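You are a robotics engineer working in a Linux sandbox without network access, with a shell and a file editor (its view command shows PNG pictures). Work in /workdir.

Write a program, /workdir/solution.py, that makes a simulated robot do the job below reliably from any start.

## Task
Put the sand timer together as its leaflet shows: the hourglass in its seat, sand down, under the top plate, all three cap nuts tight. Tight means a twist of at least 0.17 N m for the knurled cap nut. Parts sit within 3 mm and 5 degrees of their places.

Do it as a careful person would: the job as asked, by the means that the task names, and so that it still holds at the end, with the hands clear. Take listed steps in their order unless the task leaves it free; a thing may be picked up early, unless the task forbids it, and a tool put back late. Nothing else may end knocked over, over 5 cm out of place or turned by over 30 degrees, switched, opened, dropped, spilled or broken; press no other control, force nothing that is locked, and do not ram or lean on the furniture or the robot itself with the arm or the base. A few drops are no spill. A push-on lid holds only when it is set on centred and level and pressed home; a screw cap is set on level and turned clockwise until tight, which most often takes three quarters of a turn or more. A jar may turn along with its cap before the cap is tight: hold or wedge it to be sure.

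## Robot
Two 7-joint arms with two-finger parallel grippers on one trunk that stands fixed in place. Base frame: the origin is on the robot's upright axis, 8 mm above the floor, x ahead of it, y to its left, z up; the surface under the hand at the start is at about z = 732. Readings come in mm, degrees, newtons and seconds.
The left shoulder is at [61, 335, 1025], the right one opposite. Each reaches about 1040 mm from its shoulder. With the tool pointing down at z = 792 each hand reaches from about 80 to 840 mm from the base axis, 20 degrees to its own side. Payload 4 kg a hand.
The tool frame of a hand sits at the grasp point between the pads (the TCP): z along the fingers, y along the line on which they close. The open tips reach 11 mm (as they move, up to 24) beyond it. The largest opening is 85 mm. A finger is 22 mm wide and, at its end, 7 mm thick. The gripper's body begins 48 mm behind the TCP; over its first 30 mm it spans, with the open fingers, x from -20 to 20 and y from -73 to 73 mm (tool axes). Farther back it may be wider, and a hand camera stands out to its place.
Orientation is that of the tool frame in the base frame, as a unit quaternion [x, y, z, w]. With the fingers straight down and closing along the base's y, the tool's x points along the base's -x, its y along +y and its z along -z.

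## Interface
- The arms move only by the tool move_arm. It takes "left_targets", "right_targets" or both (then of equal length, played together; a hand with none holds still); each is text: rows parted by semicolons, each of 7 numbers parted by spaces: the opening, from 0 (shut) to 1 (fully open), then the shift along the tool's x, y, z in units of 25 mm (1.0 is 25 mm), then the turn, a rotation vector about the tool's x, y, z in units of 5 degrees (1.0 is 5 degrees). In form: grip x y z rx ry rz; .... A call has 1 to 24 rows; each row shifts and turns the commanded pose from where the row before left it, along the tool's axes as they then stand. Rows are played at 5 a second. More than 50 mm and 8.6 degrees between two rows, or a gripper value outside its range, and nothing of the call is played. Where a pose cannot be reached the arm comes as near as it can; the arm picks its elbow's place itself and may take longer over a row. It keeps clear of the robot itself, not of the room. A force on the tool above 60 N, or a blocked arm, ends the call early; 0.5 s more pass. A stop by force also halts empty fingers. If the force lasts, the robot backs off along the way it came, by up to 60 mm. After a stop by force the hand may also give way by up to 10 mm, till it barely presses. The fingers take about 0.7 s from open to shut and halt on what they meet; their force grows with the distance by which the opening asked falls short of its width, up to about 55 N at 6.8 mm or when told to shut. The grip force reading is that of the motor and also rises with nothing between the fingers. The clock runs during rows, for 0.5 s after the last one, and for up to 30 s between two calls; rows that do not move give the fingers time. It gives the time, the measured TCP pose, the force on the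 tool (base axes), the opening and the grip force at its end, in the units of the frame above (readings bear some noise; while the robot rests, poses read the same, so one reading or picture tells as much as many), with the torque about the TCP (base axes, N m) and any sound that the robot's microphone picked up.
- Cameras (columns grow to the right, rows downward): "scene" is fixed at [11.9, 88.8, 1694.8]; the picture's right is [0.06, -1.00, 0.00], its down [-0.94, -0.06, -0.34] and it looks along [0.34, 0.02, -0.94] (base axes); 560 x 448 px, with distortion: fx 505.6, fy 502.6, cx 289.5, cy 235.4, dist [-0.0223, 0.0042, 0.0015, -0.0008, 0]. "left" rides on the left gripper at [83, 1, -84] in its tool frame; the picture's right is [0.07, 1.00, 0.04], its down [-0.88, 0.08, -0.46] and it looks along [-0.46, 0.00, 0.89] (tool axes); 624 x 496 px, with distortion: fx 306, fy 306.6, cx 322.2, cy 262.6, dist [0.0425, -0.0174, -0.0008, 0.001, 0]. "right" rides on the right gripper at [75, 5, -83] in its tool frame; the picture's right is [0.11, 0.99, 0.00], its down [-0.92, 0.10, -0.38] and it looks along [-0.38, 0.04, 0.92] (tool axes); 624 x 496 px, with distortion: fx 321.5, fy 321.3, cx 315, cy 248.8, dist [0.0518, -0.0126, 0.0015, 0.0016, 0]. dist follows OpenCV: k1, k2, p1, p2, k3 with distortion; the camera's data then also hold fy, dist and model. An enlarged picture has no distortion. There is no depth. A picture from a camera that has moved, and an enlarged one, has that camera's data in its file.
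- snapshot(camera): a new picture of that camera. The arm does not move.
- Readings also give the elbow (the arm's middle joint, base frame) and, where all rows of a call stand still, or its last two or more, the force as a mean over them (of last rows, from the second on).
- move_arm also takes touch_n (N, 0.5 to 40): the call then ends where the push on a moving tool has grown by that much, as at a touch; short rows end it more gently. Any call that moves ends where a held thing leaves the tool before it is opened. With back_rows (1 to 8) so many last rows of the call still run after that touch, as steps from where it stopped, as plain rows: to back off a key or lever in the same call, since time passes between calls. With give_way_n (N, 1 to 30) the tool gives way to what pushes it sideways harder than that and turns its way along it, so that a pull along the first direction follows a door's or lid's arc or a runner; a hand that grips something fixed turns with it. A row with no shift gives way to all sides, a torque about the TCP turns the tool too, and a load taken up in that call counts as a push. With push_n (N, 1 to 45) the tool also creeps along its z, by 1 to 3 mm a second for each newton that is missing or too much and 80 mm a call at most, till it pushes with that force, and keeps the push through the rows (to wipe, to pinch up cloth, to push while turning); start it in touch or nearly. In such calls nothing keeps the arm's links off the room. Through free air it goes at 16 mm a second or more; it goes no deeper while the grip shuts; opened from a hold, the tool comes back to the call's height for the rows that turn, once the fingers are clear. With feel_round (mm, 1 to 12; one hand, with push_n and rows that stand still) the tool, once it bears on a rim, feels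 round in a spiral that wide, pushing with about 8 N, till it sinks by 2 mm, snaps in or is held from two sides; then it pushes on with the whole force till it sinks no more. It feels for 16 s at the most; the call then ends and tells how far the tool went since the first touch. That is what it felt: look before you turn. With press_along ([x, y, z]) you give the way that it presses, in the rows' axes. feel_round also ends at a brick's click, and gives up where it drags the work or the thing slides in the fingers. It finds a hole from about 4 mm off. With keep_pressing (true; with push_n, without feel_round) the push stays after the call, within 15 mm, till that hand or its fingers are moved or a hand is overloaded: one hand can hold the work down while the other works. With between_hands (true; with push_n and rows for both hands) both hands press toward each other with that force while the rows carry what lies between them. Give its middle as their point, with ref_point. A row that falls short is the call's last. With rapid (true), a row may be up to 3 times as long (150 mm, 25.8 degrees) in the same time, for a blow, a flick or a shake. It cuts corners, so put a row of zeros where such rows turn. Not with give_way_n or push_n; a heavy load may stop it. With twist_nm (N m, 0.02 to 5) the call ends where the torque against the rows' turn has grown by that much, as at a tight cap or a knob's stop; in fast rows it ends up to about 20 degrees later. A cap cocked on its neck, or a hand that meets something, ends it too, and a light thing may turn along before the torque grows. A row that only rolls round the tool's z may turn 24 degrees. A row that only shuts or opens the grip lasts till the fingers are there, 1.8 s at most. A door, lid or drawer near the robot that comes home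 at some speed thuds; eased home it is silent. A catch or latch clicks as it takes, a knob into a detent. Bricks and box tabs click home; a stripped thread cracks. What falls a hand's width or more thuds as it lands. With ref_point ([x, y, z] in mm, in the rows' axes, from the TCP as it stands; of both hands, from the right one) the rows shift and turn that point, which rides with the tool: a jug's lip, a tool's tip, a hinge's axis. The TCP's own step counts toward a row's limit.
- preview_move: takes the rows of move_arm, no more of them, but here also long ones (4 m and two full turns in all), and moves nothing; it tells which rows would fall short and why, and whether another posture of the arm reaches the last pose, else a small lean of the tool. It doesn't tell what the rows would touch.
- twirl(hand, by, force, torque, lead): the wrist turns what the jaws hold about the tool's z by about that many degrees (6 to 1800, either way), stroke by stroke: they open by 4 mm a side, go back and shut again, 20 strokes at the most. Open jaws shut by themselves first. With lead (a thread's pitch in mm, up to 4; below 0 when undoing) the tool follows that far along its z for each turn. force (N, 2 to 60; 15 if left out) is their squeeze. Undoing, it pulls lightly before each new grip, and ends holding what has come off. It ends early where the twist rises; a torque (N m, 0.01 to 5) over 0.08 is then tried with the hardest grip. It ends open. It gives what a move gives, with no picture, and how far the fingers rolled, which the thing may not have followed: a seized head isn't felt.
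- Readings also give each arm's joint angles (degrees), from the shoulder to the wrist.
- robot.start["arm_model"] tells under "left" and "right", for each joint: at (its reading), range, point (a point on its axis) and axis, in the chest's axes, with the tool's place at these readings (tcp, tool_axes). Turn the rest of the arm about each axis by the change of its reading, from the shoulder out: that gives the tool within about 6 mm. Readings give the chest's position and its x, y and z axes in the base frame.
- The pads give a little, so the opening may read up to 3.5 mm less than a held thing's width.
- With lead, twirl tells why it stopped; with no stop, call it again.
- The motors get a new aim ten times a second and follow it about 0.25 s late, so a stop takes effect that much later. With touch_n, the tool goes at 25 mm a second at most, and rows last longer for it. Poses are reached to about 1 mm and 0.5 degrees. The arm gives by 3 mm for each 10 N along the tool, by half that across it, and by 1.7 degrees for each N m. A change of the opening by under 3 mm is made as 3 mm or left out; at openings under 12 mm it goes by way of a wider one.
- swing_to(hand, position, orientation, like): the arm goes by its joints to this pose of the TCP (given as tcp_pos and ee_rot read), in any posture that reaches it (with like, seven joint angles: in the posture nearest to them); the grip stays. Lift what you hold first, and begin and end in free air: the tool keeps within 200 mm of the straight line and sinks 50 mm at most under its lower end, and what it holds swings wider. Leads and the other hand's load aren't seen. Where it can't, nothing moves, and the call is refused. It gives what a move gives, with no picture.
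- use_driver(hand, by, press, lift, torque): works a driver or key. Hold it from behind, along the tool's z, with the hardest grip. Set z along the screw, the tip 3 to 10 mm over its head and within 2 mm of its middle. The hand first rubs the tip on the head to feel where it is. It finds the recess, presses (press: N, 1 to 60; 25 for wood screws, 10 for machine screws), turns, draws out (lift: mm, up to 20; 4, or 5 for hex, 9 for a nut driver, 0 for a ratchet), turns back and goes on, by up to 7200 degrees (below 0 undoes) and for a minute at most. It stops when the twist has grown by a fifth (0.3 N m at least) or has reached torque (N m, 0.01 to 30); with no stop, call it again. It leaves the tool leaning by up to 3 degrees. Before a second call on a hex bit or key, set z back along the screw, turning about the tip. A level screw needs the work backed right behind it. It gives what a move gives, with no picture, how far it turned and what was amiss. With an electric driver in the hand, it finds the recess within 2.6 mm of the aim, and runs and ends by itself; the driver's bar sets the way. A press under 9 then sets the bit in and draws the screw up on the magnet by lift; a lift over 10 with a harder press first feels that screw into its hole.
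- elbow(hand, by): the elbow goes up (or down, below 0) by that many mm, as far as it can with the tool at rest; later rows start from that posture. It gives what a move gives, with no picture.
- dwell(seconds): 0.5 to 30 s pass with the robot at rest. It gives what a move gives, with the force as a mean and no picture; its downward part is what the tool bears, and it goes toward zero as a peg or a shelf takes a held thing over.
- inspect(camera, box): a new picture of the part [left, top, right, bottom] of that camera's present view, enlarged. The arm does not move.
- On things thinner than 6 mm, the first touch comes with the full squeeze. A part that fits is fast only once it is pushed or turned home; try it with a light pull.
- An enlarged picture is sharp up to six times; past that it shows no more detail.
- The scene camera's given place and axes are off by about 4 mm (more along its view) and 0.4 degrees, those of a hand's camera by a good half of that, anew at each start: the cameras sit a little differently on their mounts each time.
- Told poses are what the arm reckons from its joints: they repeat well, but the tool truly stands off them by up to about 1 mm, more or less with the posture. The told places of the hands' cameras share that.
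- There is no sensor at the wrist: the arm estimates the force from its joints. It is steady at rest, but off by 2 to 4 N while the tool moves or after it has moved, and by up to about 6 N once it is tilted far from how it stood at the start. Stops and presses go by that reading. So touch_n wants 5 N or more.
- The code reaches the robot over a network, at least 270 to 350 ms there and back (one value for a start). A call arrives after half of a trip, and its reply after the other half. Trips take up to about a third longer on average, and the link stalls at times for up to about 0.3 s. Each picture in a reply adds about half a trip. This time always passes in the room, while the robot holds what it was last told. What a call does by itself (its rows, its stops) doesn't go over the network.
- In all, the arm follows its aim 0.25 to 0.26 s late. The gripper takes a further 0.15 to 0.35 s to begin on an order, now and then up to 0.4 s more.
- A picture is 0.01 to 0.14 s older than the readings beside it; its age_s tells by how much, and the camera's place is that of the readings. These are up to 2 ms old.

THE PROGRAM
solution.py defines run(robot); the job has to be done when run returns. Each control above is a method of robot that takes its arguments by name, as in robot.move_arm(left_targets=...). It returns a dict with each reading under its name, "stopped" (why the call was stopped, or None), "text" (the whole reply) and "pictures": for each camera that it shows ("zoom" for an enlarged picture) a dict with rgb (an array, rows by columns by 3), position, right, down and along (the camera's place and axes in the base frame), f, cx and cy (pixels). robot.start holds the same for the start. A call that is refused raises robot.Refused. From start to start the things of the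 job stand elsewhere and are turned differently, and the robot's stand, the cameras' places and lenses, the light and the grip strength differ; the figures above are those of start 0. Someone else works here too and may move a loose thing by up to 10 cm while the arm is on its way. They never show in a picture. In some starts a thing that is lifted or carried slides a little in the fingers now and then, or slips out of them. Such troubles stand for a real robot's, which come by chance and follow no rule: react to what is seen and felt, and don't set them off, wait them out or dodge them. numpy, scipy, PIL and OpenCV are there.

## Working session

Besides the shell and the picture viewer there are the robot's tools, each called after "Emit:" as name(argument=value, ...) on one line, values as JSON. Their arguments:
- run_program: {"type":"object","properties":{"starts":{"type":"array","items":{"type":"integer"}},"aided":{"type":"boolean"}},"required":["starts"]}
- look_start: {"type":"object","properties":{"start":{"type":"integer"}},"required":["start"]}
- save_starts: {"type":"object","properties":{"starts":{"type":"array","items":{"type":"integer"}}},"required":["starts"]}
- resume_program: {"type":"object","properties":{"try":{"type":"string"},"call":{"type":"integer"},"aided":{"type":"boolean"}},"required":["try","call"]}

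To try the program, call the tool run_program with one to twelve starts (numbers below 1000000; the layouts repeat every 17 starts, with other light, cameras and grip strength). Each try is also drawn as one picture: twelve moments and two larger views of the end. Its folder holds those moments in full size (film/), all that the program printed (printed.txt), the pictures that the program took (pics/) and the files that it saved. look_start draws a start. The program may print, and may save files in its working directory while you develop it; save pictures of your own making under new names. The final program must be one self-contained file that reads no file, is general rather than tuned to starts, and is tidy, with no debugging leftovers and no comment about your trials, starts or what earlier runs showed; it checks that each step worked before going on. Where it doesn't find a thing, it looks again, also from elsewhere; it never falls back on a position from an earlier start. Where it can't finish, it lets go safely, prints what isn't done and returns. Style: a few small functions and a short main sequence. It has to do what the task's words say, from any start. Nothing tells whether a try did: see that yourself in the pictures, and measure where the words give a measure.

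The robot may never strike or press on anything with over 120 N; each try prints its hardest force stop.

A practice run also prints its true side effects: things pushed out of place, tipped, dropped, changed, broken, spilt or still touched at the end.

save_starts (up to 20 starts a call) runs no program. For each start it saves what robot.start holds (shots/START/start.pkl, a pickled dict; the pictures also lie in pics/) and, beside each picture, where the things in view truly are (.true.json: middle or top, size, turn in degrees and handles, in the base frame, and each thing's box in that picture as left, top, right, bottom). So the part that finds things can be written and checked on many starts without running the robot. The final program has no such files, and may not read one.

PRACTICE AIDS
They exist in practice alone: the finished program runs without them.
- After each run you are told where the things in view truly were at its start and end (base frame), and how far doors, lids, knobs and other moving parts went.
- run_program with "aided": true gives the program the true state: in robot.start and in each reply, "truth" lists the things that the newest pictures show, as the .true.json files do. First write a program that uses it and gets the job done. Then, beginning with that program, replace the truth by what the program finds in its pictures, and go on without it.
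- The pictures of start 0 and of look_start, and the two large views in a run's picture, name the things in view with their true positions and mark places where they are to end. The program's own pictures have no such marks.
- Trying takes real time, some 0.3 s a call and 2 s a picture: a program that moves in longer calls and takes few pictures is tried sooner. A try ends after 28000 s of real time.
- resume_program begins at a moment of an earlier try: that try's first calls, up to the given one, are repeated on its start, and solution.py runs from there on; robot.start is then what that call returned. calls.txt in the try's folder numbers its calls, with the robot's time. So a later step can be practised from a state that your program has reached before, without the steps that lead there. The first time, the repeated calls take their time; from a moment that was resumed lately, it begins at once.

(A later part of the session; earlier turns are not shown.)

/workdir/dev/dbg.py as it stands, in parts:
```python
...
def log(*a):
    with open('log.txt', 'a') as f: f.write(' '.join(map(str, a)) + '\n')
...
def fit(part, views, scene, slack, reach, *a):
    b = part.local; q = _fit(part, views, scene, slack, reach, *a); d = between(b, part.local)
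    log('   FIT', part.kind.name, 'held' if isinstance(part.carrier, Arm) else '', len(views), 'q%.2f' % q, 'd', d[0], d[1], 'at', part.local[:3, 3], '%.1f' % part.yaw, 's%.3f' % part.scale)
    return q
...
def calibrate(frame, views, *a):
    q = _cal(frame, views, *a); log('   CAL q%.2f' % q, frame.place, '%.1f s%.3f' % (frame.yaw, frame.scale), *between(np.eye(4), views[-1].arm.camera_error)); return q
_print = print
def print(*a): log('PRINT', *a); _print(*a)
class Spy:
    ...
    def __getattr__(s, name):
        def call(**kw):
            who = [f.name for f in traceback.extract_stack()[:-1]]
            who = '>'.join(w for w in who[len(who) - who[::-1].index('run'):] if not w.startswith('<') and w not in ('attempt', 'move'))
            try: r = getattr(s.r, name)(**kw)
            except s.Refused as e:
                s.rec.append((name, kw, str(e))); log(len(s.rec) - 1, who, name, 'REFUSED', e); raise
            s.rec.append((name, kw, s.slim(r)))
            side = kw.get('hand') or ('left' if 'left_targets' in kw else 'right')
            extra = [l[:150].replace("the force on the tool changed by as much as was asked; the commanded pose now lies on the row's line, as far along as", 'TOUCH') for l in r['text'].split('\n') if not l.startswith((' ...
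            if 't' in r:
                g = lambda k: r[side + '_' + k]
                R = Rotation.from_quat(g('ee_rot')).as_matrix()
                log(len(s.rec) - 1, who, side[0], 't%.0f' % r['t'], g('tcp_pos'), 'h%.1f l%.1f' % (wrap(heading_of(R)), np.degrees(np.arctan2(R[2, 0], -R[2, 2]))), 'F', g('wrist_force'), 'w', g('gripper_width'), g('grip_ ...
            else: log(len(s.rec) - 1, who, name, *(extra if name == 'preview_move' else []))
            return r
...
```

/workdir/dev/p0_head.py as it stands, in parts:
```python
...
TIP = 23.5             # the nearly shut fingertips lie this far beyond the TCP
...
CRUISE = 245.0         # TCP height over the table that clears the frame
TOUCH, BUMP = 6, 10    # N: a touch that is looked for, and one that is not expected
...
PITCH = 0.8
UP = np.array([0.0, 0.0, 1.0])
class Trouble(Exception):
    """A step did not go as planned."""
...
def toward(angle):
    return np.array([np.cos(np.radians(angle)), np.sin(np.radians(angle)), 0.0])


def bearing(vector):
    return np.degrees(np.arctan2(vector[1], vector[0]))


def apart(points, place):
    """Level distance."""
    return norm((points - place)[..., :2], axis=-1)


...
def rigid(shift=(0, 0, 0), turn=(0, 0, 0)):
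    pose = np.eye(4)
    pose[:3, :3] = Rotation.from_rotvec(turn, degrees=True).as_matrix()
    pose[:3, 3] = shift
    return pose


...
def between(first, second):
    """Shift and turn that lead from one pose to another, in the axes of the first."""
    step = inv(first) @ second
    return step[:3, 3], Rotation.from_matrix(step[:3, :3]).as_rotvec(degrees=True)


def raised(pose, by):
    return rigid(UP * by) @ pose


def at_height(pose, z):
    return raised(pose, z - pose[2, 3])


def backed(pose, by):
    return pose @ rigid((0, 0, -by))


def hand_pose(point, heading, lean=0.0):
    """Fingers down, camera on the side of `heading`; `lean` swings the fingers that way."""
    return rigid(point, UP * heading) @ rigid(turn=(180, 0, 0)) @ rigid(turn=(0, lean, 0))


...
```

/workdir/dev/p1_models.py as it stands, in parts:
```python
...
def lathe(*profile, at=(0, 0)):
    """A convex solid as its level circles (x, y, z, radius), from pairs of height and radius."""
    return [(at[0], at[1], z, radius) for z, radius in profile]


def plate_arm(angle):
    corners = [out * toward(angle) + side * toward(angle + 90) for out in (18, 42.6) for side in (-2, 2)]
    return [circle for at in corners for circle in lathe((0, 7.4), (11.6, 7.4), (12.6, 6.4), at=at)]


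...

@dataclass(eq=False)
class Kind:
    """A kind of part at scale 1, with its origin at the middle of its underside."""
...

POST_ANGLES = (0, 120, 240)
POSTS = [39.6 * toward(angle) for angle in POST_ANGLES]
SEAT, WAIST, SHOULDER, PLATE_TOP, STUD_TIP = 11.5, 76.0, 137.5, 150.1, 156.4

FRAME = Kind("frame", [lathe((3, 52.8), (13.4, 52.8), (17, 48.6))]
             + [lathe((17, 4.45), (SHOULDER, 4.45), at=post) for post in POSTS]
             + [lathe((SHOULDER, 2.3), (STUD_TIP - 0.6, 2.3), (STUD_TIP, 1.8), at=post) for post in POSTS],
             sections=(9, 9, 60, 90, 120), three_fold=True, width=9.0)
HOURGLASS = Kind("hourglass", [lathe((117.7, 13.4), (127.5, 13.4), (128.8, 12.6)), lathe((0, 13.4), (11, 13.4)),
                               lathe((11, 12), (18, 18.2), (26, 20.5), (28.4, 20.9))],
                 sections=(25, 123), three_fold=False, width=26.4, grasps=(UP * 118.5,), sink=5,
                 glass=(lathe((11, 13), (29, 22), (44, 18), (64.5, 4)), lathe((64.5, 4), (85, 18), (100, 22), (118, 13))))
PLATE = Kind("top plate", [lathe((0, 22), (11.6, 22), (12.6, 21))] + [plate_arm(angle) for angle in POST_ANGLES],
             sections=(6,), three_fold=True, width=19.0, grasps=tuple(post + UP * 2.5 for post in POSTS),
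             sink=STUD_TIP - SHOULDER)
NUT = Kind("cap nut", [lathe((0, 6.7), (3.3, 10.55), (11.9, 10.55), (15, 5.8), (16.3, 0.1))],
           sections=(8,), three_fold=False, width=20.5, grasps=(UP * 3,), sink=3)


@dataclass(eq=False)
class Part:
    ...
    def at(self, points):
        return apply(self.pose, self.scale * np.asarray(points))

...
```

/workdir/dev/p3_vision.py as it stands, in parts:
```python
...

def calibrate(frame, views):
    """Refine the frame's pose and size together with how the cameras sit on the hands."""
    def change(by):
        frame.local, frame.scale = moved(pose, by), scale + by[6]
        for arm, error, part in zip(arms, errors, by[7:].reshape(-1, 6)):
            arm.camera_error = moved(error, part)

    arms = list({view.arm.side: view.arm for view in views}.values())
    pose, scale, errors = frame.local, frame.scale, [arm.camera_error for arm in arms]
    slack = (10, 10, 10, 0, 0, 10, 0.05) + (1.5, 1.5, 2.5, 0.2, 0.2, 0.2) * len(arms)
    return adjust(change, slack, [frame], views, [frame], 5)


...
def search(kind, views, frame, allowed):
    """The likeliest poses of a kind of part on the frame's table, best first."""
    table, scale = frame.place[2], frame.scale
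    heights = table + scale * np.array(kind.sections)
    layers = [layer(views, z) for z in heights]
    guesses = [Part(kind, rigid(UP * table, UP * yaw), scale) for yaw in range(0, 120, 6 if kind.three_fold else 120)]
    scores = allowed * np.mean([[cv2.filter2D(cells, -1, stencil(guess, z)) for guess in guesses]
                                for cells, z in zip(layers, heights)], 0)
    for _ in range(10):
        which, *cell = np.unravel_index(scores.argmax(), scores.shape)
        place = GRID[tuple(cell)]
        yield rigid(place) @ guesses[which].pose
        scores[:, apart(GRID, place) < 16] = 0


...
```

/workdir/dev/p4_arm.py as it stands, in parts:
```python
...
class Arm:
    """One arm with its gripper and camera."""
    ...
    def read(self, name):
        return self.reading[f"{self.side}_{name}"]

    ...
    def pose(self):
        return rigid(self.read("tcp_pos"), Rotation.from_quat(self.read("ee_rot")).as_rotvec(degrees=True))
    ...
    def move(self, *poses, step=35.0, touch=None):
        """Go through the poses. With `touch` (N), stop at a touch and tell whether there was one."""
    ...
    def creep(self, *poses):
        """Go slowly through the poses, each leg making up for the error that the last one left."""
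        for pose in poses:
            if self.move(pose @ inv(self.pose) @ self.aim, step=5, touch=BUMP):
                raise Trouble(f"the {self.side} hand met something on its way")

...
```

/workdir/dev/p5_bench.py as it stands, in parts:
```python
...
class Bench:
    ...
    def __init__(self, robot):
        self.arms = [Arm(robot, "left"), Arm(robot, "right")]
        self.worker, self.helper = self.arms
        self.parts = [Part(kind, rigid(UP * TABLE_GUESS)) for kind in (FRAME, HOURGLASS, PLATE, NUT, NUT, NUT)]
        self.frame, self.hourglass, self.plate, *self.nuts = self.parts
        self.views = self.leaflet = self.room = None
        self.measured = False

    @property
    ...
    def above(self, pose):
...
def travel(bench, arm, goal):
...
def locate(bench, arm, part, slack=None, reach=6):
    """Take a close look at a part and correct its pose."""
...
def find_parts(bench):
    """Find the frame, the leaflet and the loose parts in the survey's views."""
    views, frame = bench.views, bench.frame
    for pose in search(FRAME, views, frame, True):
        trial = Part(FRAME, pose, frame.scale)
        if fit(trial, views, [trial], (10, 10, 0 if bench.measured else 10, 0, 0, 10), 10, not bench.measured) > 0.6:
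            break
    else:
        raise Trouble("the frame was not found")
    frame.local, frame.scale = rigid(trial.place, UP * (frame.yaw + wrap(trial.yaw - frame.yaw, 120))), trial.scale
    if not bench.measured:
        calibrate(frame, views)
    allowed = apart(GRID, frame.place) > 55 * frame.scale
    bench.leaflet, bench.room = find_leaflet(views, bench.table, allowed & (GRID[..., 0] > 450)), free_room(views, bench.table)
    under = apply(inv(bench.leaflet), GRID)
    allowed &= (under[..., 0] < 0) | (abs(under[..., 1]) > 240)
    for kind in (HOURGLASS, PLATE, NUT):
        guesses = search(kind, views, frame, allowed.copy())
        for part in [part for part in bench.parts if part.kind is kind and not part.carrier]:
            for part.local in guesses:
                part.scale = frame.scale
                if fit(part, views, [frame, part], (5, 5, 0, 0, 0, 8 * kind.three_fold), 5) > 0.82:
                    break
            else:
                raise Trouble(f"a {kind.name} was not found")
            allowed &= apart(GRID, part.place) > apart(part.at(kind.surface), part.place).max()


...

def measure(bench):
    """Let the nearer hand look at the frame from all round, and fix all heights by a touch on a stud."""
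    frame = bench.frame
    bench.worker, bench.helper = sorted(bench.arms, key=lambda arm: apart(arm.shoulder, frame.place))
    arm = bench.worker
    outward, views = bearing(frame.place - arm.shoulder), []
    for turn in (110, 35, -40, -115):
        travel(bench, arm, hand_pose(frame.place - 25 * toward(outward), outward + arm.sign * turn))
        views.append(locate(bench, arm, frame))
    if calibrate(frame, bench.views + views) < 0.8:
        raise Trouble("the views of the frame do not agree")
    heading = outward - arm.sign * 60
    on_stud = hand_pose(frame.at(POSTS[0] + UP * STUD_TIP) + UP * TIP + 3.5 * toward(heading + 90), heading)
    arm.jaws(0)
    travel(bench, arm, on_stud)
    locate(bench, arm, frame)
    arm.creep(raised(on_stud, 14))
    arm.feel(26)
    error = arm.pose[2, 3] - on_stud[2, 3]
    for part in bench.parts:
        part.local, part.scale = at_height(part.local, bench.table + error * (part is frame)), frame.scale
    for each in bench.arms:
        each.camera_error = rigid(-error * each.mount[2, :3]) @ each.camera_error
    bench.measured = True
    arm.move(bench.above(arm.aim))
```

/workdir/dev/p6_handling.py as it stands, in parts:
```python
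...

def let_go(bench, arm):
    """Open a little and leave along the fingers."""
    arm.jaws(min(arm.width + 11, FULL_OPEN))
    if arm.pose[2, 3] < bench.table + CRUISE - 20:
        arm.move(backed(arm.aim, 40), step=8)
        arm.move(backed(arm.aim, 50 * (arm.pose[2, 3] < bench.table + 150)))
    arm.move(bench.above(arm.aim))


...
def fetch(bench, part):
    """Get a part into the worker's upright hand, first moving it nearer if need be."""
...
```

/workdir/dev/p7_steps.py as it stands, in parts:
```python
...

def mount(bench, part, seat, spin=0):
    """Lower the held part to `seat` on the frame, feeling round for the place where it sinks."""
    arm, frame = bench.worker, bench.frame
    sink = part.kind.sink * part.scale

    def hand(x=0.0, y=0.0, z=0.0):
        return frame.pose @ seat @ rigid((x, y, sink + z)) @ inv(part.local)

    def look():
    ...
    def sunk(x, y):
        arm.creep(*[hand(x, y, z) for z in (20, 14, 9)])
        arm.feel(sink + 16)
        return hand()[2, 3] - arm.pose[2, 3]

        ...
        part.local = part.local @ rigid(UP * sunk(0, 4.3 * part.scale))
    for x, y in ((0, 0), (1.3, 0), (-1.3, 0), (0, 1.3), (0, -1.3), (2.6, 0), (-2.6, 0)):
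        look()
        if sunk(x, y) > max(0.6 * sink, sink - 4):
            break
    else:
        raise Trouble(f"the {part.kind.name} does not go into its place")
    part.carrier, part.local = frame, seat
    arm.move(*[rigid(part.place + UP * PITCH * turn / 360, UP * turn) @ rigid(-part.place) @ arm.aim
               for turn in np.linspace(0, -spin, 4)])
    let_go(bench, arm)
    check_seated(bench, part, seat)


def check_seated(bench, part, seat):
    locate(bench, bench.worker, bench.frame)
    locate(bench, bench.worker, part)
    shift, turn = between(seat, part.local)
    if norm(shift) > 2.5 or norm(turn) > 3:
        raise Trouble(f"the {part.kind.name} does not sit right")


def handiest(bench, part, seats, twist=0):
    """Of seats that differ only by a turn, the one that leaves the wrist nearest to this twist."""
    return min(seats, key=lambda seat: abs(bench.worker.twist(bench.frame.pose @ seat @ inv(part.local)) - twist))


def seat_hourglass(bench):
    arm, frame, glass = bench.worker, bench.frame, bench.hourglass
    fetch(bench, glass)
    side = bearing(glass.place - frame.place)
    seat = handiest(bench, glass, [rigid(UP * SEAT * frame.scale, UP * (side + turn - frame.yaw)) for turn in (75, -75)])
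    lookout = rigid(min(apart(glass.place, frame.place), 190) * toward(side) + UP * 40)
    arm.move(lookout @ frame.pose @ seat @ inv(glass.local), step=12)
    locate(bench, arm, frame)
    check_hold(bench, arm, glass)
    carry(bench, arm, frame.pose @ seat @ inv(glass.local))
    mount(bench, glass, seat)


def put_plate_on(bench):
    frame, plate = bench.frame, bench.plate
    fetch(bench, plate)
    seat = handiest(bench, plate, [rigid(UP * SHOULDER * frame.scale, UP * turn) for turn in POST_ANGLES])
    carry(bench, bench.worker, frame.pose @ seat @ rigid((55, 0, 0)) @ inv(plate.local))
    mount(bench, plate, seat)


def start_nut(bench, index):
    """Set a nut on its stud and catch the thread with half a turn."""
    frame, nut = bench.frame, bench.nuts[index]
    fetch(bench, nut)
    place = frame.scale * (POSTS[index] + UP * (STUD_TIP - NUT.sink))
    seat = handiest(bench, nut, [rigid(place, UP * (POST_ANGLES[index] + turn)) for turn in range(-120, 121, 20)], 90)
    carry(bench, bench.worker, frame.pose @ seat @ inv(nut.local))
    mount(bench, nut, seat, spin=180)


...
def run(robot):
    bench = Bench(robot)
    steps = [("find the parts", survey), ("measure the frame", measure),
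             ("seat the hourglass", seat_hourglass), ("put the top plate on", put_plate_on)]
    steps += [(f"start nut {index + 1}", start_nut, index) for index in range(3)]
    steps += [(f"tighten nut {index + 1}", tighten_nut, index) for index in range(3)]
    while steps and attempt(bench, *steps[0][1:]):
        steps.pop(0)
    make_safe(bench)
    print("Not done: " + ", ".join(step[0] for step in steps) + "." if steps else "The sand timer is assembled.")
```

```bash
cd /workdir/dev && python3 - <<'EOF'
import re
def sub(f,*pairs):
    s=open(f).read()
    for a,b in pairs:
        assert a in s,(f,a)
        s=s.replace(a,b)
    open(f,'w').write(s)
s=open('p1_models.py').read()
a=s.index('POST_ANGLES = '); b=s.index('@dataclass(eq=False)\nclass Part')
s=s[:a]+'''POST_ANGLES = (0, 120, 240)
POSTS = [40 * toward(angle) for angle in POST_ANGLES]
SEAT, WAIST, SHOULDER, PLATE_TOP, STUD_TIP = 12.4, 77.0, 138.7, 151.3, 159.0

FRAME = Kind("frame", [lathe((3, 53.3), (13.5, 53.3), (17.2, 49))]
             + [lathe((17, 4.5), (SHOULDER, 4.5), at=post) for post in POSTS]
             + [lathe((SHOULDER, 2.35), (157.3, 2.35), (STUD_TIP, 1), at=post) for post in POSTS],
             sections=(9, 9, 60, 90, 120), three_fold=True, width=9.0)
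HOURGLASS = Kind("hourglass", [lathe((118.8, 13.5), (128.7, 13.5), (130, 12.7)), lathe((0, 13.5), (11, 13.5)),
                               lathe((11, 12), (18, 18.4), (26.2, 20.7), (28.7, 21.1))],
                 sections=(25, 124), three_fold=False, width=26.2, grasps=(UP * 119.5,), sink=4.8,
                 glass=(lathe((11, 13), (30, 22), (45, 18), (65, 4)), lathe((65, 4), (85, 18), (100, 22), (119, 13))))
PLATE = Kind("top plate", [lathe((0, 22.2), (11.6, 22.2), (12.6, 21.2))] + [plate_arm(angle) for angle in POST_ANGLES],
             sections=(6,), three_fold=True, width=19.2, grasps=tuple(post + UP * 2.5 for post in POSTS),
             sink=STUD_TIP - SHOULDER)
NUT = Kind("cap nut", [lathe((0, 6.7), (3.3, 10.65), (12, 10.65), (15, 5.8), (16.3, 0.1))],
           sections=(8,), three_fold=False, width=20.6, grasps=(UP * 3,), sink=3)


'''+s[b:]
s=s.replace('(18, 42.6)','(18, 43)').replace('(0, 7.4), (11.6, 7.4), (12.6, 6.4)','(0, 7.5), (11.6, 7.5), (12.6, 6.5)')
open('p1_models.py','w').write(s)
sub('p3_vision.py',('''def calibrate(frame, views):
    """Refine the frame's pose and size together with how the cameras sit on the hands."""''','''def calibrate(frame, views, known=False):
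    """Find how the cameras sit on the hands, and with it the frame's pose and size unless they are known."""'''),
('slack = (10, 10, 10, 0, 0, 10, 0.05) + ','slack = ((0,) * 7 if known else (10, 10, 10, 0, 0, 10, 0.05)) + '))
sub('p4_arm.py',('''            if self.move(pose @ inv(self.pose) @ self.aim, step=5, touch=BUMP):''','''            aim = pose @ inv(self.pose) @ self.aim
            if self.move(backed(aim, 5), backed(aim, 2.5), aim, step=5, touch=BUMP):'''))
s=open('p5_bench.py').read()
s=s[:s.index('def measure(')]+'''def measure(bench):
    """Let the nearer hand look at the frame from all round, and fix all heights by a touch on a stud."""
    frame = bench.frame
    bench.worker, bench.helper = sorted(bench.arms, key=lambda arm: apart(arm.shoulder, frame.place))
    arm = bench.worker
    outward, views = bearing(frame.place - arm.shoulder), []
    for turn, height in ((115, 150), (0, 150), (-120, 150), (-120, 55), (0, 55), (115, 55)):
        over = frame.at(UP * STUD_TIP) + UP * height
        arm.move(hand_pose(over - 25 * toward(outward + arm.sign * turn * (height < 100)), outward + arm.sign * turn))
        views.append(locate(bench, arm, frame))
    if calibrate(frame, views) < 0.8:
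        raise Trouble("the views of the frame do not agree")
    on_stud = hand_pose(frame.at(POSTS[0] + UP * STUD_TIP) + UP * TIP + 3.5 * toward(outward + 90), outward)
    arm.opening = 0
    travel(bench, arm, on_stud)
    arm.creep(raised(on_stud, 14))
    arm.feel(26)
    frame.local = raised(frame.local, arm.pose[2, 3] - on_stud[2, 3])
    calibrate(frame, views + [view for view in bench.views if view.arm is bench.helper], known=True)
    for part in bench.parts:
        part.local, part.scale = at_height(part.local, bench.table), frame.scale
    bench.measured = True
'''
s=s.replace('''        for part in [part for part in bench.parts if part.kind is kind and not part.carrier]:
            for part.local in guesses:
                part.scale = frame.scale
                if fit(part, views, [frame, part], (5, 5, 0, 0, 0, 8 * kind.three_fold), 5) > 0.82:
                    break
            else:
                raise Trouble(f"a {kind.name} was not found")
''','''        wanted = [part for part in bench.parts if part.kind is kind and part not in bench.seated]
        for part in sorted(wanted, key=lambda part: part.carrier is frame):
            for trial in guesses:
                if fit(trial, views, [frame, trial], (5, 5, 0, 0, 0, 8 * kind.three_fold), 5) > 0.85:
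                    part.local, part.scale, part.carrier = trial.local, trial.scale, None
                    break
            else:
                if not part.carrier:
                    raise Trouble(f"a {kind.name} was not found")
''').replace('''    for pose in search(FRAME, views, frame, True):
        trial = Part(FRAME, pose, frame.scale)
''','''    for trial in search(FRAME, views, frame, True):
''').replace("        self.measured = False\n","        self.measured, self.seated = False, []\n")
open('p5_bench.py','w').write(s)
sub('p3_vision.py',('yield rigid(place) @ guesses[which].pose','yield Part(kind, rigid(place) @ guesses[which].pose, scale)'))
sub('p6_handling.py',('''    if arm.pose[2, 3] < bench.table + CRUISE - 20:
        arm.move(backed(arm.aim, 40), step=8)
        arm.move(backed(arm.aim, 50 * (arm.pose[2, 3] < bench.table + 150)))
    arm.move(bench.above(arm.aim))
''','''    depth = bench.table + CRUISE - arm.pose[2, 3]
    arm.move(backed(arm.aim, np.clip(depth, 0, 90)), step=8)
'''))
sub('p7_steps.py',('def mount(bench, part, seat, spin=0):','def mount(bench, part, seat):'),
('''    arm.move(*[rigid(part.place + UP * PITCH * turn / 360, UP * turn) @ rigid(-part.place) @ arm.aim
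               for turn in np.linspace(0, -spin, 4)])
    let_go(bench, arm)
    check_seated(bench, part, seat)
''','''    let_go(bench, arm)
'''),
('''def check_seated(bench, part, seat):
    locate(bench, bench.worker, bench.frame)
    locate(bench, bench.worker, part)
    shift, turn = between(seat, part.local)
    if norm(shift) > 2.5 or norm(turn) > 3:
        raise Trouble(f"the {part.kind.name} does not sit right")
''','''def install(bench, part, put):
    """Fetch a part, put it on the frame and see that it sits right."""
    arm, frame = bench.worker, bench.frame
    if part.carrier is frame:
        travel(bench, arm, hand_pose(frame.place, bearing(frame.place - arm.shoulder)))
    else:
        fetch(bench, part)
        put(bench, part)
    seat = part.local
    locate(bench, arm, frame)
    locate(bench, arm, part)
    shift, turn = between(seat, part.local)
    if norm(shift) > 2.5 or norm(turn) > 3:
        part.local = seat
        raise Trouble(f"the {part.kind.name} does not sit right")
    if part.kind is not PLATE:
        part.local = seat
    bench.seated.append(part)
'''),
('''def seat_hourglass(bench):
    arm, frame, glass = bench.worker, bench.frame, bench.hourglass
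    fetch(bench, glass)
''','''def put_hourglass(bench, glass):
    arm, frame = bench.worker, bench.frame
'''),
('''def put_plate_on(bench):
    frame, plate = bench.frame, bench.plate
    fetch(bench, plate)
''','''def put_plate(bench, plate):
    frame = bench.frame
'''),
('''def start_nut(bench, index):
    """Set a nut on its stud and catch the thread with half a turn."""
    frame, nut = bench.frame, bench.nuts[index]
    fetch(bench, nut)
''','''def put_nut(bench, nut):
    frame, index = bench.frame, bench.nuts.index(nut)
'''),('range(-120, 121, 20)], 90)','range(-90, 91, 15)])'),('mount(bench, nut, seat, spin=180)','mount(bench, nut, seat)'),
('def handiest(bench, part, seats, twist=0):','def handiest(bench, part, seats):'),(' - twist))','))'),('nearest to this twist','least twisted'),
('''             ("seat the hourglass", seat_hourglass), ("put the top plate on", put_plate_on)]
    steps += [(f"start nut {index + 1}", start_nut, index) for index in range(3)]
    steps += [(f"tighten nut {index + 1}", tighten_nut, index) for index in range(3)]
''','''             ("seat the hourglass", install, bench.hourglass, put_hourglass),
             ("put the top plate on", install, bench.plate, put_plate)]
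    for index, nut in enumerate(bench.nuts):
        steps += [(f"put nut {index + 1} on", install, nut, put_nut), (f"tighten nut {index + 1}", tighten_nut, index)]
'''),('for z in (20, 14, 9)]','for z in (17, 11)]'),('z=22','z=24'))
sub('dbg.py',('_print = print','''_creep, _feel = Arm.creep, Arm.feel
def creep(self, *poses):
    for p in poses:
        _creep(self, p); self.last = p; log('   ERR', *between(p, self.pose))
def feel(self, depth):
    _feel(self, depth); log('   FEEL', *between(self.last, self.pose))
Arm.creep, Arm.feel = creep, feel
_print = print'''),("w not in ('attempt', 'move')","w not in ('attempt', 'move', 'install', 'fetch')"),("who = '>'.join(w for w in who[len(who) - who[::-1].index('run'):]","who = '>'.join(w for w in dict.fromkeys(who[len(who) - who[::-1].index('run'):])"))
EOF
cat > ed.py <<'EOF'
def sub(f,*pairs):
    f='/workdir/dev/'+f; s=open(f).read()
    for a,b in pairs:
        assert a in s,(f,a)
        s=s.replace(a,b)
    open(f,'w').write(s)
def block(f,start,end,new):
    f='/workdir/dev/'+f; s=open(f).read(); a=s.index(start); b=s.index(end,a+1) if end else len(s)
    open(f,'w').write(s[:a]+new+s[b:])
EOF
cat > lg.sh <<'EOF'
#!/bin/bash
grep -v "inspect$\|snapshot$" /workdir/runs/$1/log.txt | sed 's/  */ /g; s/\[ /[/g; s/ \]/]/g'
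EOF
chmod +x lg.sh; python3 t6.py | head -3; ./build.sh dev/dbg.py
```

```text
_start0 left [1.53 1.96 6.26] 3.8s | hou l tw7 l0 c91 | top l tw-115 l15 c146 | cap l tw13 l0 c30 | cap l tw39 l0 c21 | cap l tw29 l0 c34 4.3s
start18 right [ 0.82 -1.11  2.84] 3.6s | hou r tw6 l0 c62 | top r tw-18 l0 c29 | cap r tw-6 l0 c52 | cap l tw-6 l0 c41 | cap r tw15 l0 c37 4.2s
start19 right [ 0.27 -0.18  0.07] 3.6s | hou r tw0 l0 c98 | top r tw21 l0 c69 | cap r tw-4 l0 c37 | cap r tw4 l0 c41 | cap r tw-1 l0 c41 4.2s
974 solution.py
```

Emit:
run_program(starts=[3,34,35,47,49])

```text
start 3: the program crashed; ended at 85 s after 36 calls; force stops 0; side effects: the hand isn't clear of st frame; picture: runs/016_start3/film.png
truly, at the start (base frame, mm): sand timer frame middle [474.0, -15.0, 819.0], turned 21.0 degrees; hourglass middle [448.0, -194.0, 805.0], turned 98.0 degrees; three-armed top plate middle [491.0, 138.0, 746.0], turned 75.0 degrees; knurled cap nut middle [330.0, 22.0, 748.0], turned 158.0 degrees; knurled cap nut middle [362.0, -51.0, 748.0], turned -88.0 degrees; knurled cap nut middle [345.0, -150.0, 748.0], turned -140.0 degrees; business card box middle [493.0, 408.0, 748.0], turned 17.0 degrees; leaflet middle [734.0, -47.0, 872.0], turned -92.0 degrees; yellow video plug middle [435.0, -321.0, 746.0], turned -79.0 degrees; demo reel box middle [335.0, 404.0, 747.0], turned 26.0 degrees; yellow video plug middle [486.0, -390.0, 746.0], turned -67.0 degrees; red mailer right inner wall middle [506.0, 527.0, 741.0], turned to 0.0 degrees (shut 90.0, open 0.0); yellow video lead middle [349.0, -394.0, 744.0]; white sound plug middle [474.0, -451.0, 745.0], turned -102.0 degrees; red mailer right wall top middle [493.0, 559.0, 741.0], turned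 to 0.0 degrees (shut 90.0, open 0.0); red mailer right front ear middle [393.0, 565.0, 741.0], turned to -0.0 degrees (shut 90.0, open 0.0)
truly, at the end (base frame, mm): sand timer frame middle [474.0, -15.0, 819.0], turned 21.0 degrees; hourglass middle [448.0, -194.0, 805.0], turned 98.0 degrees; three-armed top plate middle [491.0, 138.0, 746.0], turned 75.0 degrees; knurled cap nut middle [330.0, 22.0, 748.0], turned 158.0 degrees; knurled cap nut middle [362.0, -51.0, 748.0], turned -88.0 degrees; knurled cap nut middle [345.0, -150.0, 748.0], turned -140.0 degrees; leaflet middle [734.0, -47.0, 872.0], turned -92.0 degrees; demo reel box middle [335.0, 404.0, 747.0], turned 26.0 degrees; yellow video plug middle [435.0, -321.0, 746.0], turned -79.0 degrees; business card box middle [493.0, 408.0, 748.0], turned 17.0 degrees; yellow video plug middle [486.0, -390.0, 746.0], turned -67.0 degrees; yellow video lead middle [349.0, -394.0, 744.0]
truly, parts that move: red mailer right inner wall turns from 90 (shut) to 0 (open) degrees: 0 at the start, 0 to 0 on the way, 0 at the end; red mailer right wall top turns from 90 (shut) to 0 (open) degrees: 0 at the start, 0 to 0 on the way, 0 at the end; red mailer right front ear turns from 90 (shut) to 0 (open) degrees: -0 at the start, -0 to -0 on the way, -0 at the end; red mailer right outer wall turns from 90 (shut) to 0 (open) degrees: -0 at the start, -0 to -0 on the way, -0 at the end; red mailer right back ear turns from 90 (shut) to 0 (open) degrees: 0 at the start, 0 to 0 on the way, 0 at the end; red mailer front wall turns from 90 (shut) to 0 (open) degrees: 0 at the start, 0 to 0 on the way, 0 at the end
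Traceback (most recent call last):
  File "solution.py", line 971, in run
    try: _run(spy)
         ~~~~^^^^^
  File "solution.py", line 917, in run
    while steps and attempt(bench, *steps[0][1:]):
                    ~~~~~~~^^^^^^^^^^^^^^^^^^^^^^
  File "solution.py", line 903, in attempt
    step(bench, *arguments)
    ~~~~^^^^^^^^^^^^^^^^^^^
  File "solution.py", line 625, in measure
    calibrate(frame, views + [view for view in bench.views if view.arm is bench.helper], known=True)
    ~~~~~~~~~^^^^^^^^^^^^^^^^^^^^^^^^^^^^^^^^^^^^^^^^^^^^^^^^^^^^^^^^^^^^^^^^^^^^^^^^^^^^^^^^^^^^^^^
TypeError: calibrate() got an unexpected keyword argument 'known'

start 34: the program crashed; ended at 80 s after 35 calls; force stops 0; side effects: st frame is still touched; picture: runs/016_start34/film.png
truly, at the start (base frame, mm): sand timer frame middle [385.0, 70.0, 817.0], turned -161.0 degrees; hourglass middle [403.0, -112.0, 801.0], turned 152.0 degrees; three-armed top plate middle [328.0, 326.0, 738.0], turned -3.0 degrees; knurled cap nut middle [447.0, 162.0, 740.0], turned 44.0 degrees; knurled cap nut middle [265.0, 10.0, 740.0], turned -154.0 degrees; knurled cap nut middle [327.0, 186.0, 740.0], turned 13.0 degrees; business card box middle [461.0, 472.0, 739.0], turned -24.0 degrees; yellow video plug middle [505.0, -235.0, 737.0], turned -103.0 degrees; demo reel box middle [316.0, 452.0, 756.0], turned 6.0 degrees; red mailer right lid wing middle [498.0, 604.0, 733.0], turned to 0.0 degrees (shut 90.0, open 0.0); yellow video lead middle [382.0, -268.0, 734.0]; leaflet middle [725.0, 161.0, 864.0], turned -90.0 degrees; red mailer right back ear middle [408.0, 619.0, 733.0], turned to 0.0 degrees (shut 90.0, open 0.0); yellow video plug middle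 [493.0, -334.0, 737.0], turned -93.0 degrees; red mailer right inner wall middle [300.0, 567.0, 733.0], turned to 0.0 degrees (shut 90.0, open 0.0); white sound plug middle [526.0, -345.0, 737.0], turned -73.0 degrees
truly, at the end (base frame, mm): sand timer frame middle [385.0, 70.0, 817.0], turned -161.0 degrees; hourglass middle [403.0, -112.0, 801.0], turned 152.0 degrees; three-armed top plate middle [328.0, 326.0, 738.0], turned -3.0 degrees; knurled cap nut middle [447.0, 162.0, 740.0], turned 44.0 degrees; knurled cap nut middle [265.0, 10.0, 740.0], turned -154.0 degrees; knurled cap nut middle [327.0, 186.0, 740.0], turned 13.0 degrees; leaflet middle [725.0, 161.0, 864.0], turned -90.0 degrees; white sound lead middle [403.0, -419.0, 734.0]; white sound plug middle [509.0, -507.0, 737.0], turned -130.0 degrees; demo reel box middle [316.0, 452.0, 756.0], turned 6.0 degrees; yellow video plug middle [505.0, -235.0, 737.0], turned -103.0 degrees; yellow video plug middle [493.0, -334.0, 737.0], turned -93.0 degrees; white sound plug middle [526.0, -345.0, 737.0], turned -73.0 degrees; business card box middle [461.0, 472.0, 739.0], turned -24.0 degrees; yellow video lead middle [382.0, -268.0, 734.0]
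truly, parts that move: red mailer right lid wing turns from 90 (shut) to 0 (open) degrees: 0 at the start, 0 to 0 on the way, 0 at the end; red mailer right back ear turns from 90 (shut) to 0 (open) degrees: 0 at the start, 0 to 0 on the way, 0 at the end; red mailer right inner wall turns from 90 (shut) to 0 (open) degrees: 0 at the start, 0 to 0 on the way, 0 at the end; red mailer right wall top turns from 90 (shut) to 0 (open) degrees: 0 at the start, 0 to 0 on the way, 0 at the end; red mailer tuck flap turns from 90 (shut) to 0 (open) degrees: -0 at the start, -0 to -0 on the way, -0 at the end; red mailer right outer wall turns from 90 (shut) to 0 (open) degrees: -0 at the start, -0 to -0 on the way, -0 at the end; red mailer right front ear turns from 90 (shut) to 0 (open) degrees: -0 at the start, -0 to -0 on the way, -0 at the end
Traceback (most recent call last):
  File "solution.py", line 971, in run
    try: _run(spy)
         ~~~~^^^^^
  File "solution.py", line 917, in run
    while steps and attempt(bench, *steps[0][1:]):
                    ~~~~~~~^^^^^^^^^^^^^^^^^^^^^^
  File "solution.py", line 903, in attempt
    step(bench, *arguments)
    ~~~~^^^^^^^^^^^^^^^^^^^
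  File "solution.py", line 625, in measure
    calibrate(frame, views + [view for view in bench.views if view.arm is bench.helper], known=True)
    ~~~~~~~~~^^^^^^^^^^^^^^^^^^^^^^^^^^^^^^^^^^^^^^^^^^^^^^^^^^^^^^^^^^^^^^^^^^^^^^^^^^^^^^^^^^^^^^^
TypeError: calibrate() got an unexpected keyword argument 'known'

start 35: the program crashed; ended at 86 s after 36 calls; force stops 0; side effects: the hand isn't clear of st frame; picture: runs/016_start35/film.png
truly, at the start (base frame, mm): sand timer frame middle [485.0, -51.0, 808.0], turned -90.0 degrees; hourglass middle [628.0, -76.0, 794.0], turned 174.0 degrees; three-armed top plate middle [393.0, 46.0, 737.0], turned 122.0 degrees; knurled cap nut middle [618.0, 87.0, 739.0], turned 113.0 degrees; knurled cap nut middle [356.0, -38.0, 739.0], turned -122.0 degrees; knurled cap nut middle [397.0, -203.0, 739.0], turned 157.0 degrees; business card box middle [485.0, 342.0, 739.0], turned 37.0 degrees; demo reel box middle [338.0, 330.0, 740.0], turned 43.0 degrees; red mailer right inner wall middle [451.0, 448.0, 733.0], turned to 0.0 degrees (shut 90.0, open 0.0); leaflet middle [821.0, -30.0, 864.0], turned -78.0 degrees; red mailer right wall top middle [441.0, 481.0, 733.0], turned to 0.0 degrees (shut 90.0, open 0.0)
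truly, at the end (base frame, mm): sand timer frame middle [485.0, -51.0, 808.0], turned -90.0 degrees; hourglass middle [628.0, -76.0, 794.0], turned 174.0 degrees; three-armed top plate middle [393.0, 46.0, 737.0], turned 122.0 degrees; knurled cap nut middle [618.0, 87.0, 739.0], turned 113.0 degrees; knurled cap nut middle [356.0, -38.0, 739.0], turned -122.0 degrees; knurled cap nut middle [397.0, -203.0, 739.0], turned 157.0 degrees; leaflet middle [821.0, -30.0, 864.0], turned -78.0 degrees; red mailer right front ear middle [342.0, 496.0, 733.0], turned to -0.0 degrees (shut 90.0, open 0.0); red mailer right outer wall middle [430.0, 515.0, 733.0], turned to -0.0 degrees (shut 90.0, open 0.0); red mailer right wall top middle [441.0, 481.0, 733.0], turned to 0.0 degrees (shut 90.0, open 0.0); red mailer right inner wall middle [451.0, 448.0, 733.0], turned to 0.0 degrees (shut 90.0, open 0.0); red mailer front wall middle [303.0, 614.0, 733.0], turned to 0.0 degrees (shut 90.0, open 0.0); red mailer right back ear middle [513.0, 551.0, 733.0], turned to 0.0 degrees (shut 90.0, open 0.0); demo reel box middle [338.0, 330.0, 740.0], turned 43.0 degrees; business card box middle [485.0, 342.0, 739.0], turned 37.0 degrees; yellow video plug middle [614.0, -435.0, 737.0], turned -75.0 degrees
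truly, parts that move: red mailer right inner wall turns from 90 (shut) to 0 (open) degrees: 0 at the start, 0 to 0 on the way, 0 at the end; red mailer right wall top turns from 90 (shut) to 0 (open) degrees: 0 at the start, 0 to 0 on the way, 0 at the end; red mailer right front ear turns from 90 (shut) to 0 (open) degrees: -0 at the start, -0 to -0 on the way, -0 at the end; red mailer right outer wall turns from 90 (shut) to 0 (open) degrees: -0 at the start, -0 to -0 on the way, -0 at the end; red mailer right back ear turns from 90 (shut) to 0 (open) degrees: 0 at the start, 0 to 0 on the way, 0 at the end; red mailer front wall turns from 90 (shut) to 0 (open) degrees: 0 at the start, 0 to 0 on the way, 0 at the end; red mailer right lid wing turns from 90 (shut) to 0 (open) degrees: 0 at the start, 0 to 0 on the way, 0 at the end; red mailer back wall turns from 90 (shut) to 0 (open) degrees: -0 at the start, -0 to -0 on the way, -0 at the end
Traceback (most recent call last):
  File "solution.py", line 971, in run
    try: _run(spy)
         ~~~~^^^^^
  File "solution.py", line 917, in run
    while steps and attempt(bench, *steps[0][1:]):
                    ~~~~~~~^^^^^^^^^^^^^^^^^^^^^^
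  File "solution.py", line 903, in attempt
    step(bench, *arguments)
    ~~~~^^^^^^^^^^^^^^^^^^^
  File "solution.py", line 625, in measure
    calibrate(frame, views + [view for view in bench.views if view.arm is bench.helper], known=True)
    ~~~~~~~~~^^^^^^^^^^^^^^^^^^^^^^^^^^^^^^^^^^^^^^^^^^^^^^^^^^^^^^^^^^^^^^^^^^^^^^^^^^^^^^^^^^^^^^^
TypeError: calibrate() got an unexpected keyword argument 'known'

start 47: the program crashed; ended at 85 s after 36 calls; force stops 0; side effects: the hand isn't clear of st frame; picture: runs/016_start47/film.png
truly, at the start (base frame, mm): sand timer frame middle [366.0, -62.0, 824.0], turned -69.0 degrees; hourglass middle [486.0, 228.0, 809.0], turned -142.0 degrees; three-armed top plate middle [553.0, 114.0, 748.0], turned 19.0 degrees; knurled cap nut middle [413.0, 285.0, 750.0], turned -174.0 degrees; knurled cap nut middle [380.0, 225.0, 750.0], turned -123.0 degrees; knurled cap nut middle [373.0, 23.0, 750.0], turned -83.0 degrees; business card box middle [476.0, 462.0, 750.0], turned 19.0 degrees; demo reel box middle [317.0, 434.0, 750.0], turned -33.0 degrees; yellow video plug middle [530.0, -235.0, 748.0], turned -70.0 degrees; red mailer right inner wall middle [387.0, 525.0, 743.0], turned to 0.0 degrees (shut 90.0, open 0.0); leaflet middle [736.0, 38.0, 874.0], turned -85.0 degrees; red mailer right wall top middle [390.0, 559.0, 743.0], turned to 0.0 degrees (shut 90.0, open 0.0); yellow video lead middle [428.0, -319.0, 744.0]; red mailer right back ear middle [482.0, 598.0, 743.0], turned to 0.0 degrees (shut 90.0, open 0.0); red mailer right outer wall middle [392.0, 595.0, 743.0], turned to -0.0 degrees (shut 90.0, open 0.0); red mailer right lid wing middle [574.0, 603.0, 743.0], turned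 to 0.0 degrees (shut 90.0, open 0.0)
truly, at the end (base frame, mm): sand timer frame middle [366.0, -62.0, 824.0], turned -69.0 degrees; hourglass middle [486.0, 228.0, 809.0], turned -142.0 degrees; three-armed top plate middle [553.0, 114.0, 748.0], turned 19.0 degrees; knurled cap nut middle [413.0, 285.0, 750.0], turned -174.0 degrees; knurled cap nut middle [380.0, 225.0, 750.0], turned -123.0 degrees; knurled cap nut middle [373.0, 23.0, 750.0], turned -83.0 degrees; yellow video plug middle [530.0, -235.0, 748.0], turned -70.0 degrees; yellow video lead middle [428.0, -319.0, 744.0]; red mailer right inner wall middle [387.0, 525.0, 743.0], turned to 0.0 degrees (shut 90.0, open 0.0); demo reel box middle [317.0, 434.0, 750.0], turned -33.0 degrees; business card box middle [476.0, 462.0, 750.0], turned 19.0 degrees; leaflet middle [736.0, 38.0, 874.0], turned -85.0 degrees; yellow video plug middle [559.0, -377.0, 748.0], turned -102.0 degrees
truly, parts that move: red mailer right inner wall turns from 90 (shut) to 0 (open) degrees: 0 at the start, 0 to 0 on the way, 0 at the end; red mailer right wall top turns from 90 (shut) to 0 (open) degrees: 0 at the start, 0 to 0 on the way, 0 at the end; red mailer right back ear turns from 90 (shut) to 0 (open) degrees: 0 at the start, 0 to 0 on the way, 0 at the end; red mailer right outer wall turns from 90 (shut) to 0 (open) degrees: -0 at the start, -0 to -0 on the way, -0 at the end; red mailer right lid wing turns from 90 (shut) to 0 (open) degrees: 0 at the start, 0 to 0 on the way, 0 at the end; red mailer right front ear turns from 90 (shut) to 0 (open) degrees: -0 at the start, -0 to -0 on the way, -0 at the end
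Traceback (most recent call last):
  File "solution.py", line 971, in run
    try: _run(spy)
         ~~~~^^^^^
  File "solution.py", line 917, in run
    while steps and attempt(bench, *steps[0][1:]):
                    ~~~~~~~^^^^^^^^^^^^^^^^^^^^^^
  File "solution.py", line 903, in attempt
    step(bench, *arguments)
    ~~~~^^^^^^^^^^^^^^^^^^^
  File "solution.py", line 625, in measure
    calibrate(frame, views + [view for view in bench.views if view.arm is bench.helper], known=True)
    ~~~~~~~~~^^^^^^^^^^^^^^^^^^^^^^^^^^^^^^^^^^^^^^^^^^^^^^^^^^^^^^^^^^^^^^^^^^^^^^^^^^^^^^^^^^^^^^^
TypeError: calibrate() got an unexpected keyword argument 'known'

start 49: the program crashed; ended at 81 s after 36 calls; force stops 0; side effects: the hand isn't clear of st frame; picture: runs/016_start49/film.png
truly, at the start (base frame, mm): sand timer frame middle [631.0, -173.0, 825.0], turned 2.0 degrees; hourglass middle [575.0, 6.0, 810.0], turned -149.0 degrees; three-armed top plate middle [722.0, 5.0, 750.0], turned -7.0 degrees; knurled cap nut middle [448.0, -139.0, 752.0], turned -96.0 degrees; knurled cap nut middle [610.0, 168.0, 752.0], turned 22.0 degrees; knurled cap nut middle [453.0, -219.0, 752.0], turned 108.0 degrees; demo reel box middle [472.0, 240.0, 767.0], turned 6.0 degrees; yellow video lead middle [540.0, -460.0, 746.0]; yellow video plug middle [623.0, -434.0, 749.0], turned -136.0 degrees; red mailer right front ear middle [563.0, 355.0, 745.0], turned to -0.0 degrees (shut 90.0, open 0.0); business card box middle [700.0, 256.0, 772.0], turned -48.0 degrees; red mailer front wall middle [465.0, 430.0, 745.0], turned to 0.0 degrees (shut 90.0, open 0.0)
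truly, at the end (base frame, mm): sand timer frame middle [631.0, -173.0, 825.0], turned 2.0 degrees; hourglass middle [575.0, 6.0, 810.0], turned -149.0 degrees; three-armed top plate middle [722.0, 5.0, 750.0], turned -7.0 degrees; knurled cap nut middle [448.0, -139.0, 752.0], turned -96.0 degrees; knurled cap nut middle [610.0, 168.0, 752.0], turned 22.0 degrees; knurled cap nut middle [453.0, -219.0, 752.0], turned 108.0 degrees; leaflet middle [905.0, -83.0, 876.0], turned -94.0 degrees; yellow video plug middle [623.0, -434.0, 749.0], turned -136.0 degrees; red mailer left front ear middle [369.0, 508.0, 745.0], turned to -0.0 degrees (shut 90.0, open 0.0); yellow video lead middle [540.0, -460.0, 746.0]; red mailer front wall middle [465.0, 430.0, 745.0], turned to 0.0 degrees (shut 90.0, open 0.0); red mailer middle [521.0, 502.0, 745.0], turned -38.0 degrees; yellow video plug middle [678.0, -511.0, 749.0], turned -107.0 degrees; red mailer right front ear middle [563.0, 355.0, 745.0], turned to -0.0 degrees (shut 90.0, open 0.0); red mailer right outer wall middle [626.0, 419.0, 745.0], turned to -0.0 degrees (shut 90.0, open 0.0); demo reel box middle [472.0, 240.0, 767.0], turned 6.0 degrees
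truly, parts that move: red mailer right front ear turns from 90 (shut) to 0 (open) degrees: -0 at the start, -0 to -0 on the way, -0 at the end; red mailer front wall turns from 90 (shut) to 0 (open) degrees: 0 at the start, 0 to 0 on the way, 0 at the end; red mailer left front ear turns from 90 (shut) to 0 (open) degrees: -0 at the start, -0 to -0 on the way, -0 at the end; red mailer right outer wall turns from 90 (shut) to 0 (open) degrees: -0 at the start, -0 to -0 on the way, -0 at the end; red mailer left outer wall turns from 90 (shut) to 0 (open) degrees: -0 at the start, -0 to -0 on the way, -0 at the end; red mailer right inner wall turns from 90 (shut) to 0 (open) degrees: 0 at the start, 0 to 0 on the way, 0 at the end; red mailer right wall top turns from 90 (shut) to 0 (open) degrees: 0 at the start, 0 to 0 on the way, 0 at the end; red mailer right back ear turns from 90 (shut) to 0 (open) degrees: 0 at the start, 0 to 0 on the way, 0 at the end
Traceback (most recent call last):
  File "solution.py", line 971, in run
    try: _run(spy)
         ~~~~^^^^^
  File "solution.py", line 917, in run
    while steps and attempt(bench, *steps[0][1:]):
                    ~~~~~~~^^^^^^^^^^^^^^^^^^^^^^
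  File "solution.py", line 903, in attempt
    step(bench, *arguments)
    ~~~~^^^^^^^^^^^^^^^^^^^
  File "solution.py", line 625, in measure
    calibrate(frame, views + [view for view in bench.views if view.arm is bench.helper], known=True)
    ~~~~~~~~~^^^^^^^^^^^^^^^^^^^^^^^^^^^^^^^^^^^^^^^^^^^^^^^^^^^^^^^^^^^^^^^^^^^^^^^^^^^^^^^^^^^^^^^
TypeError: calibrate() got an unexpected keyword argument 'known'
```

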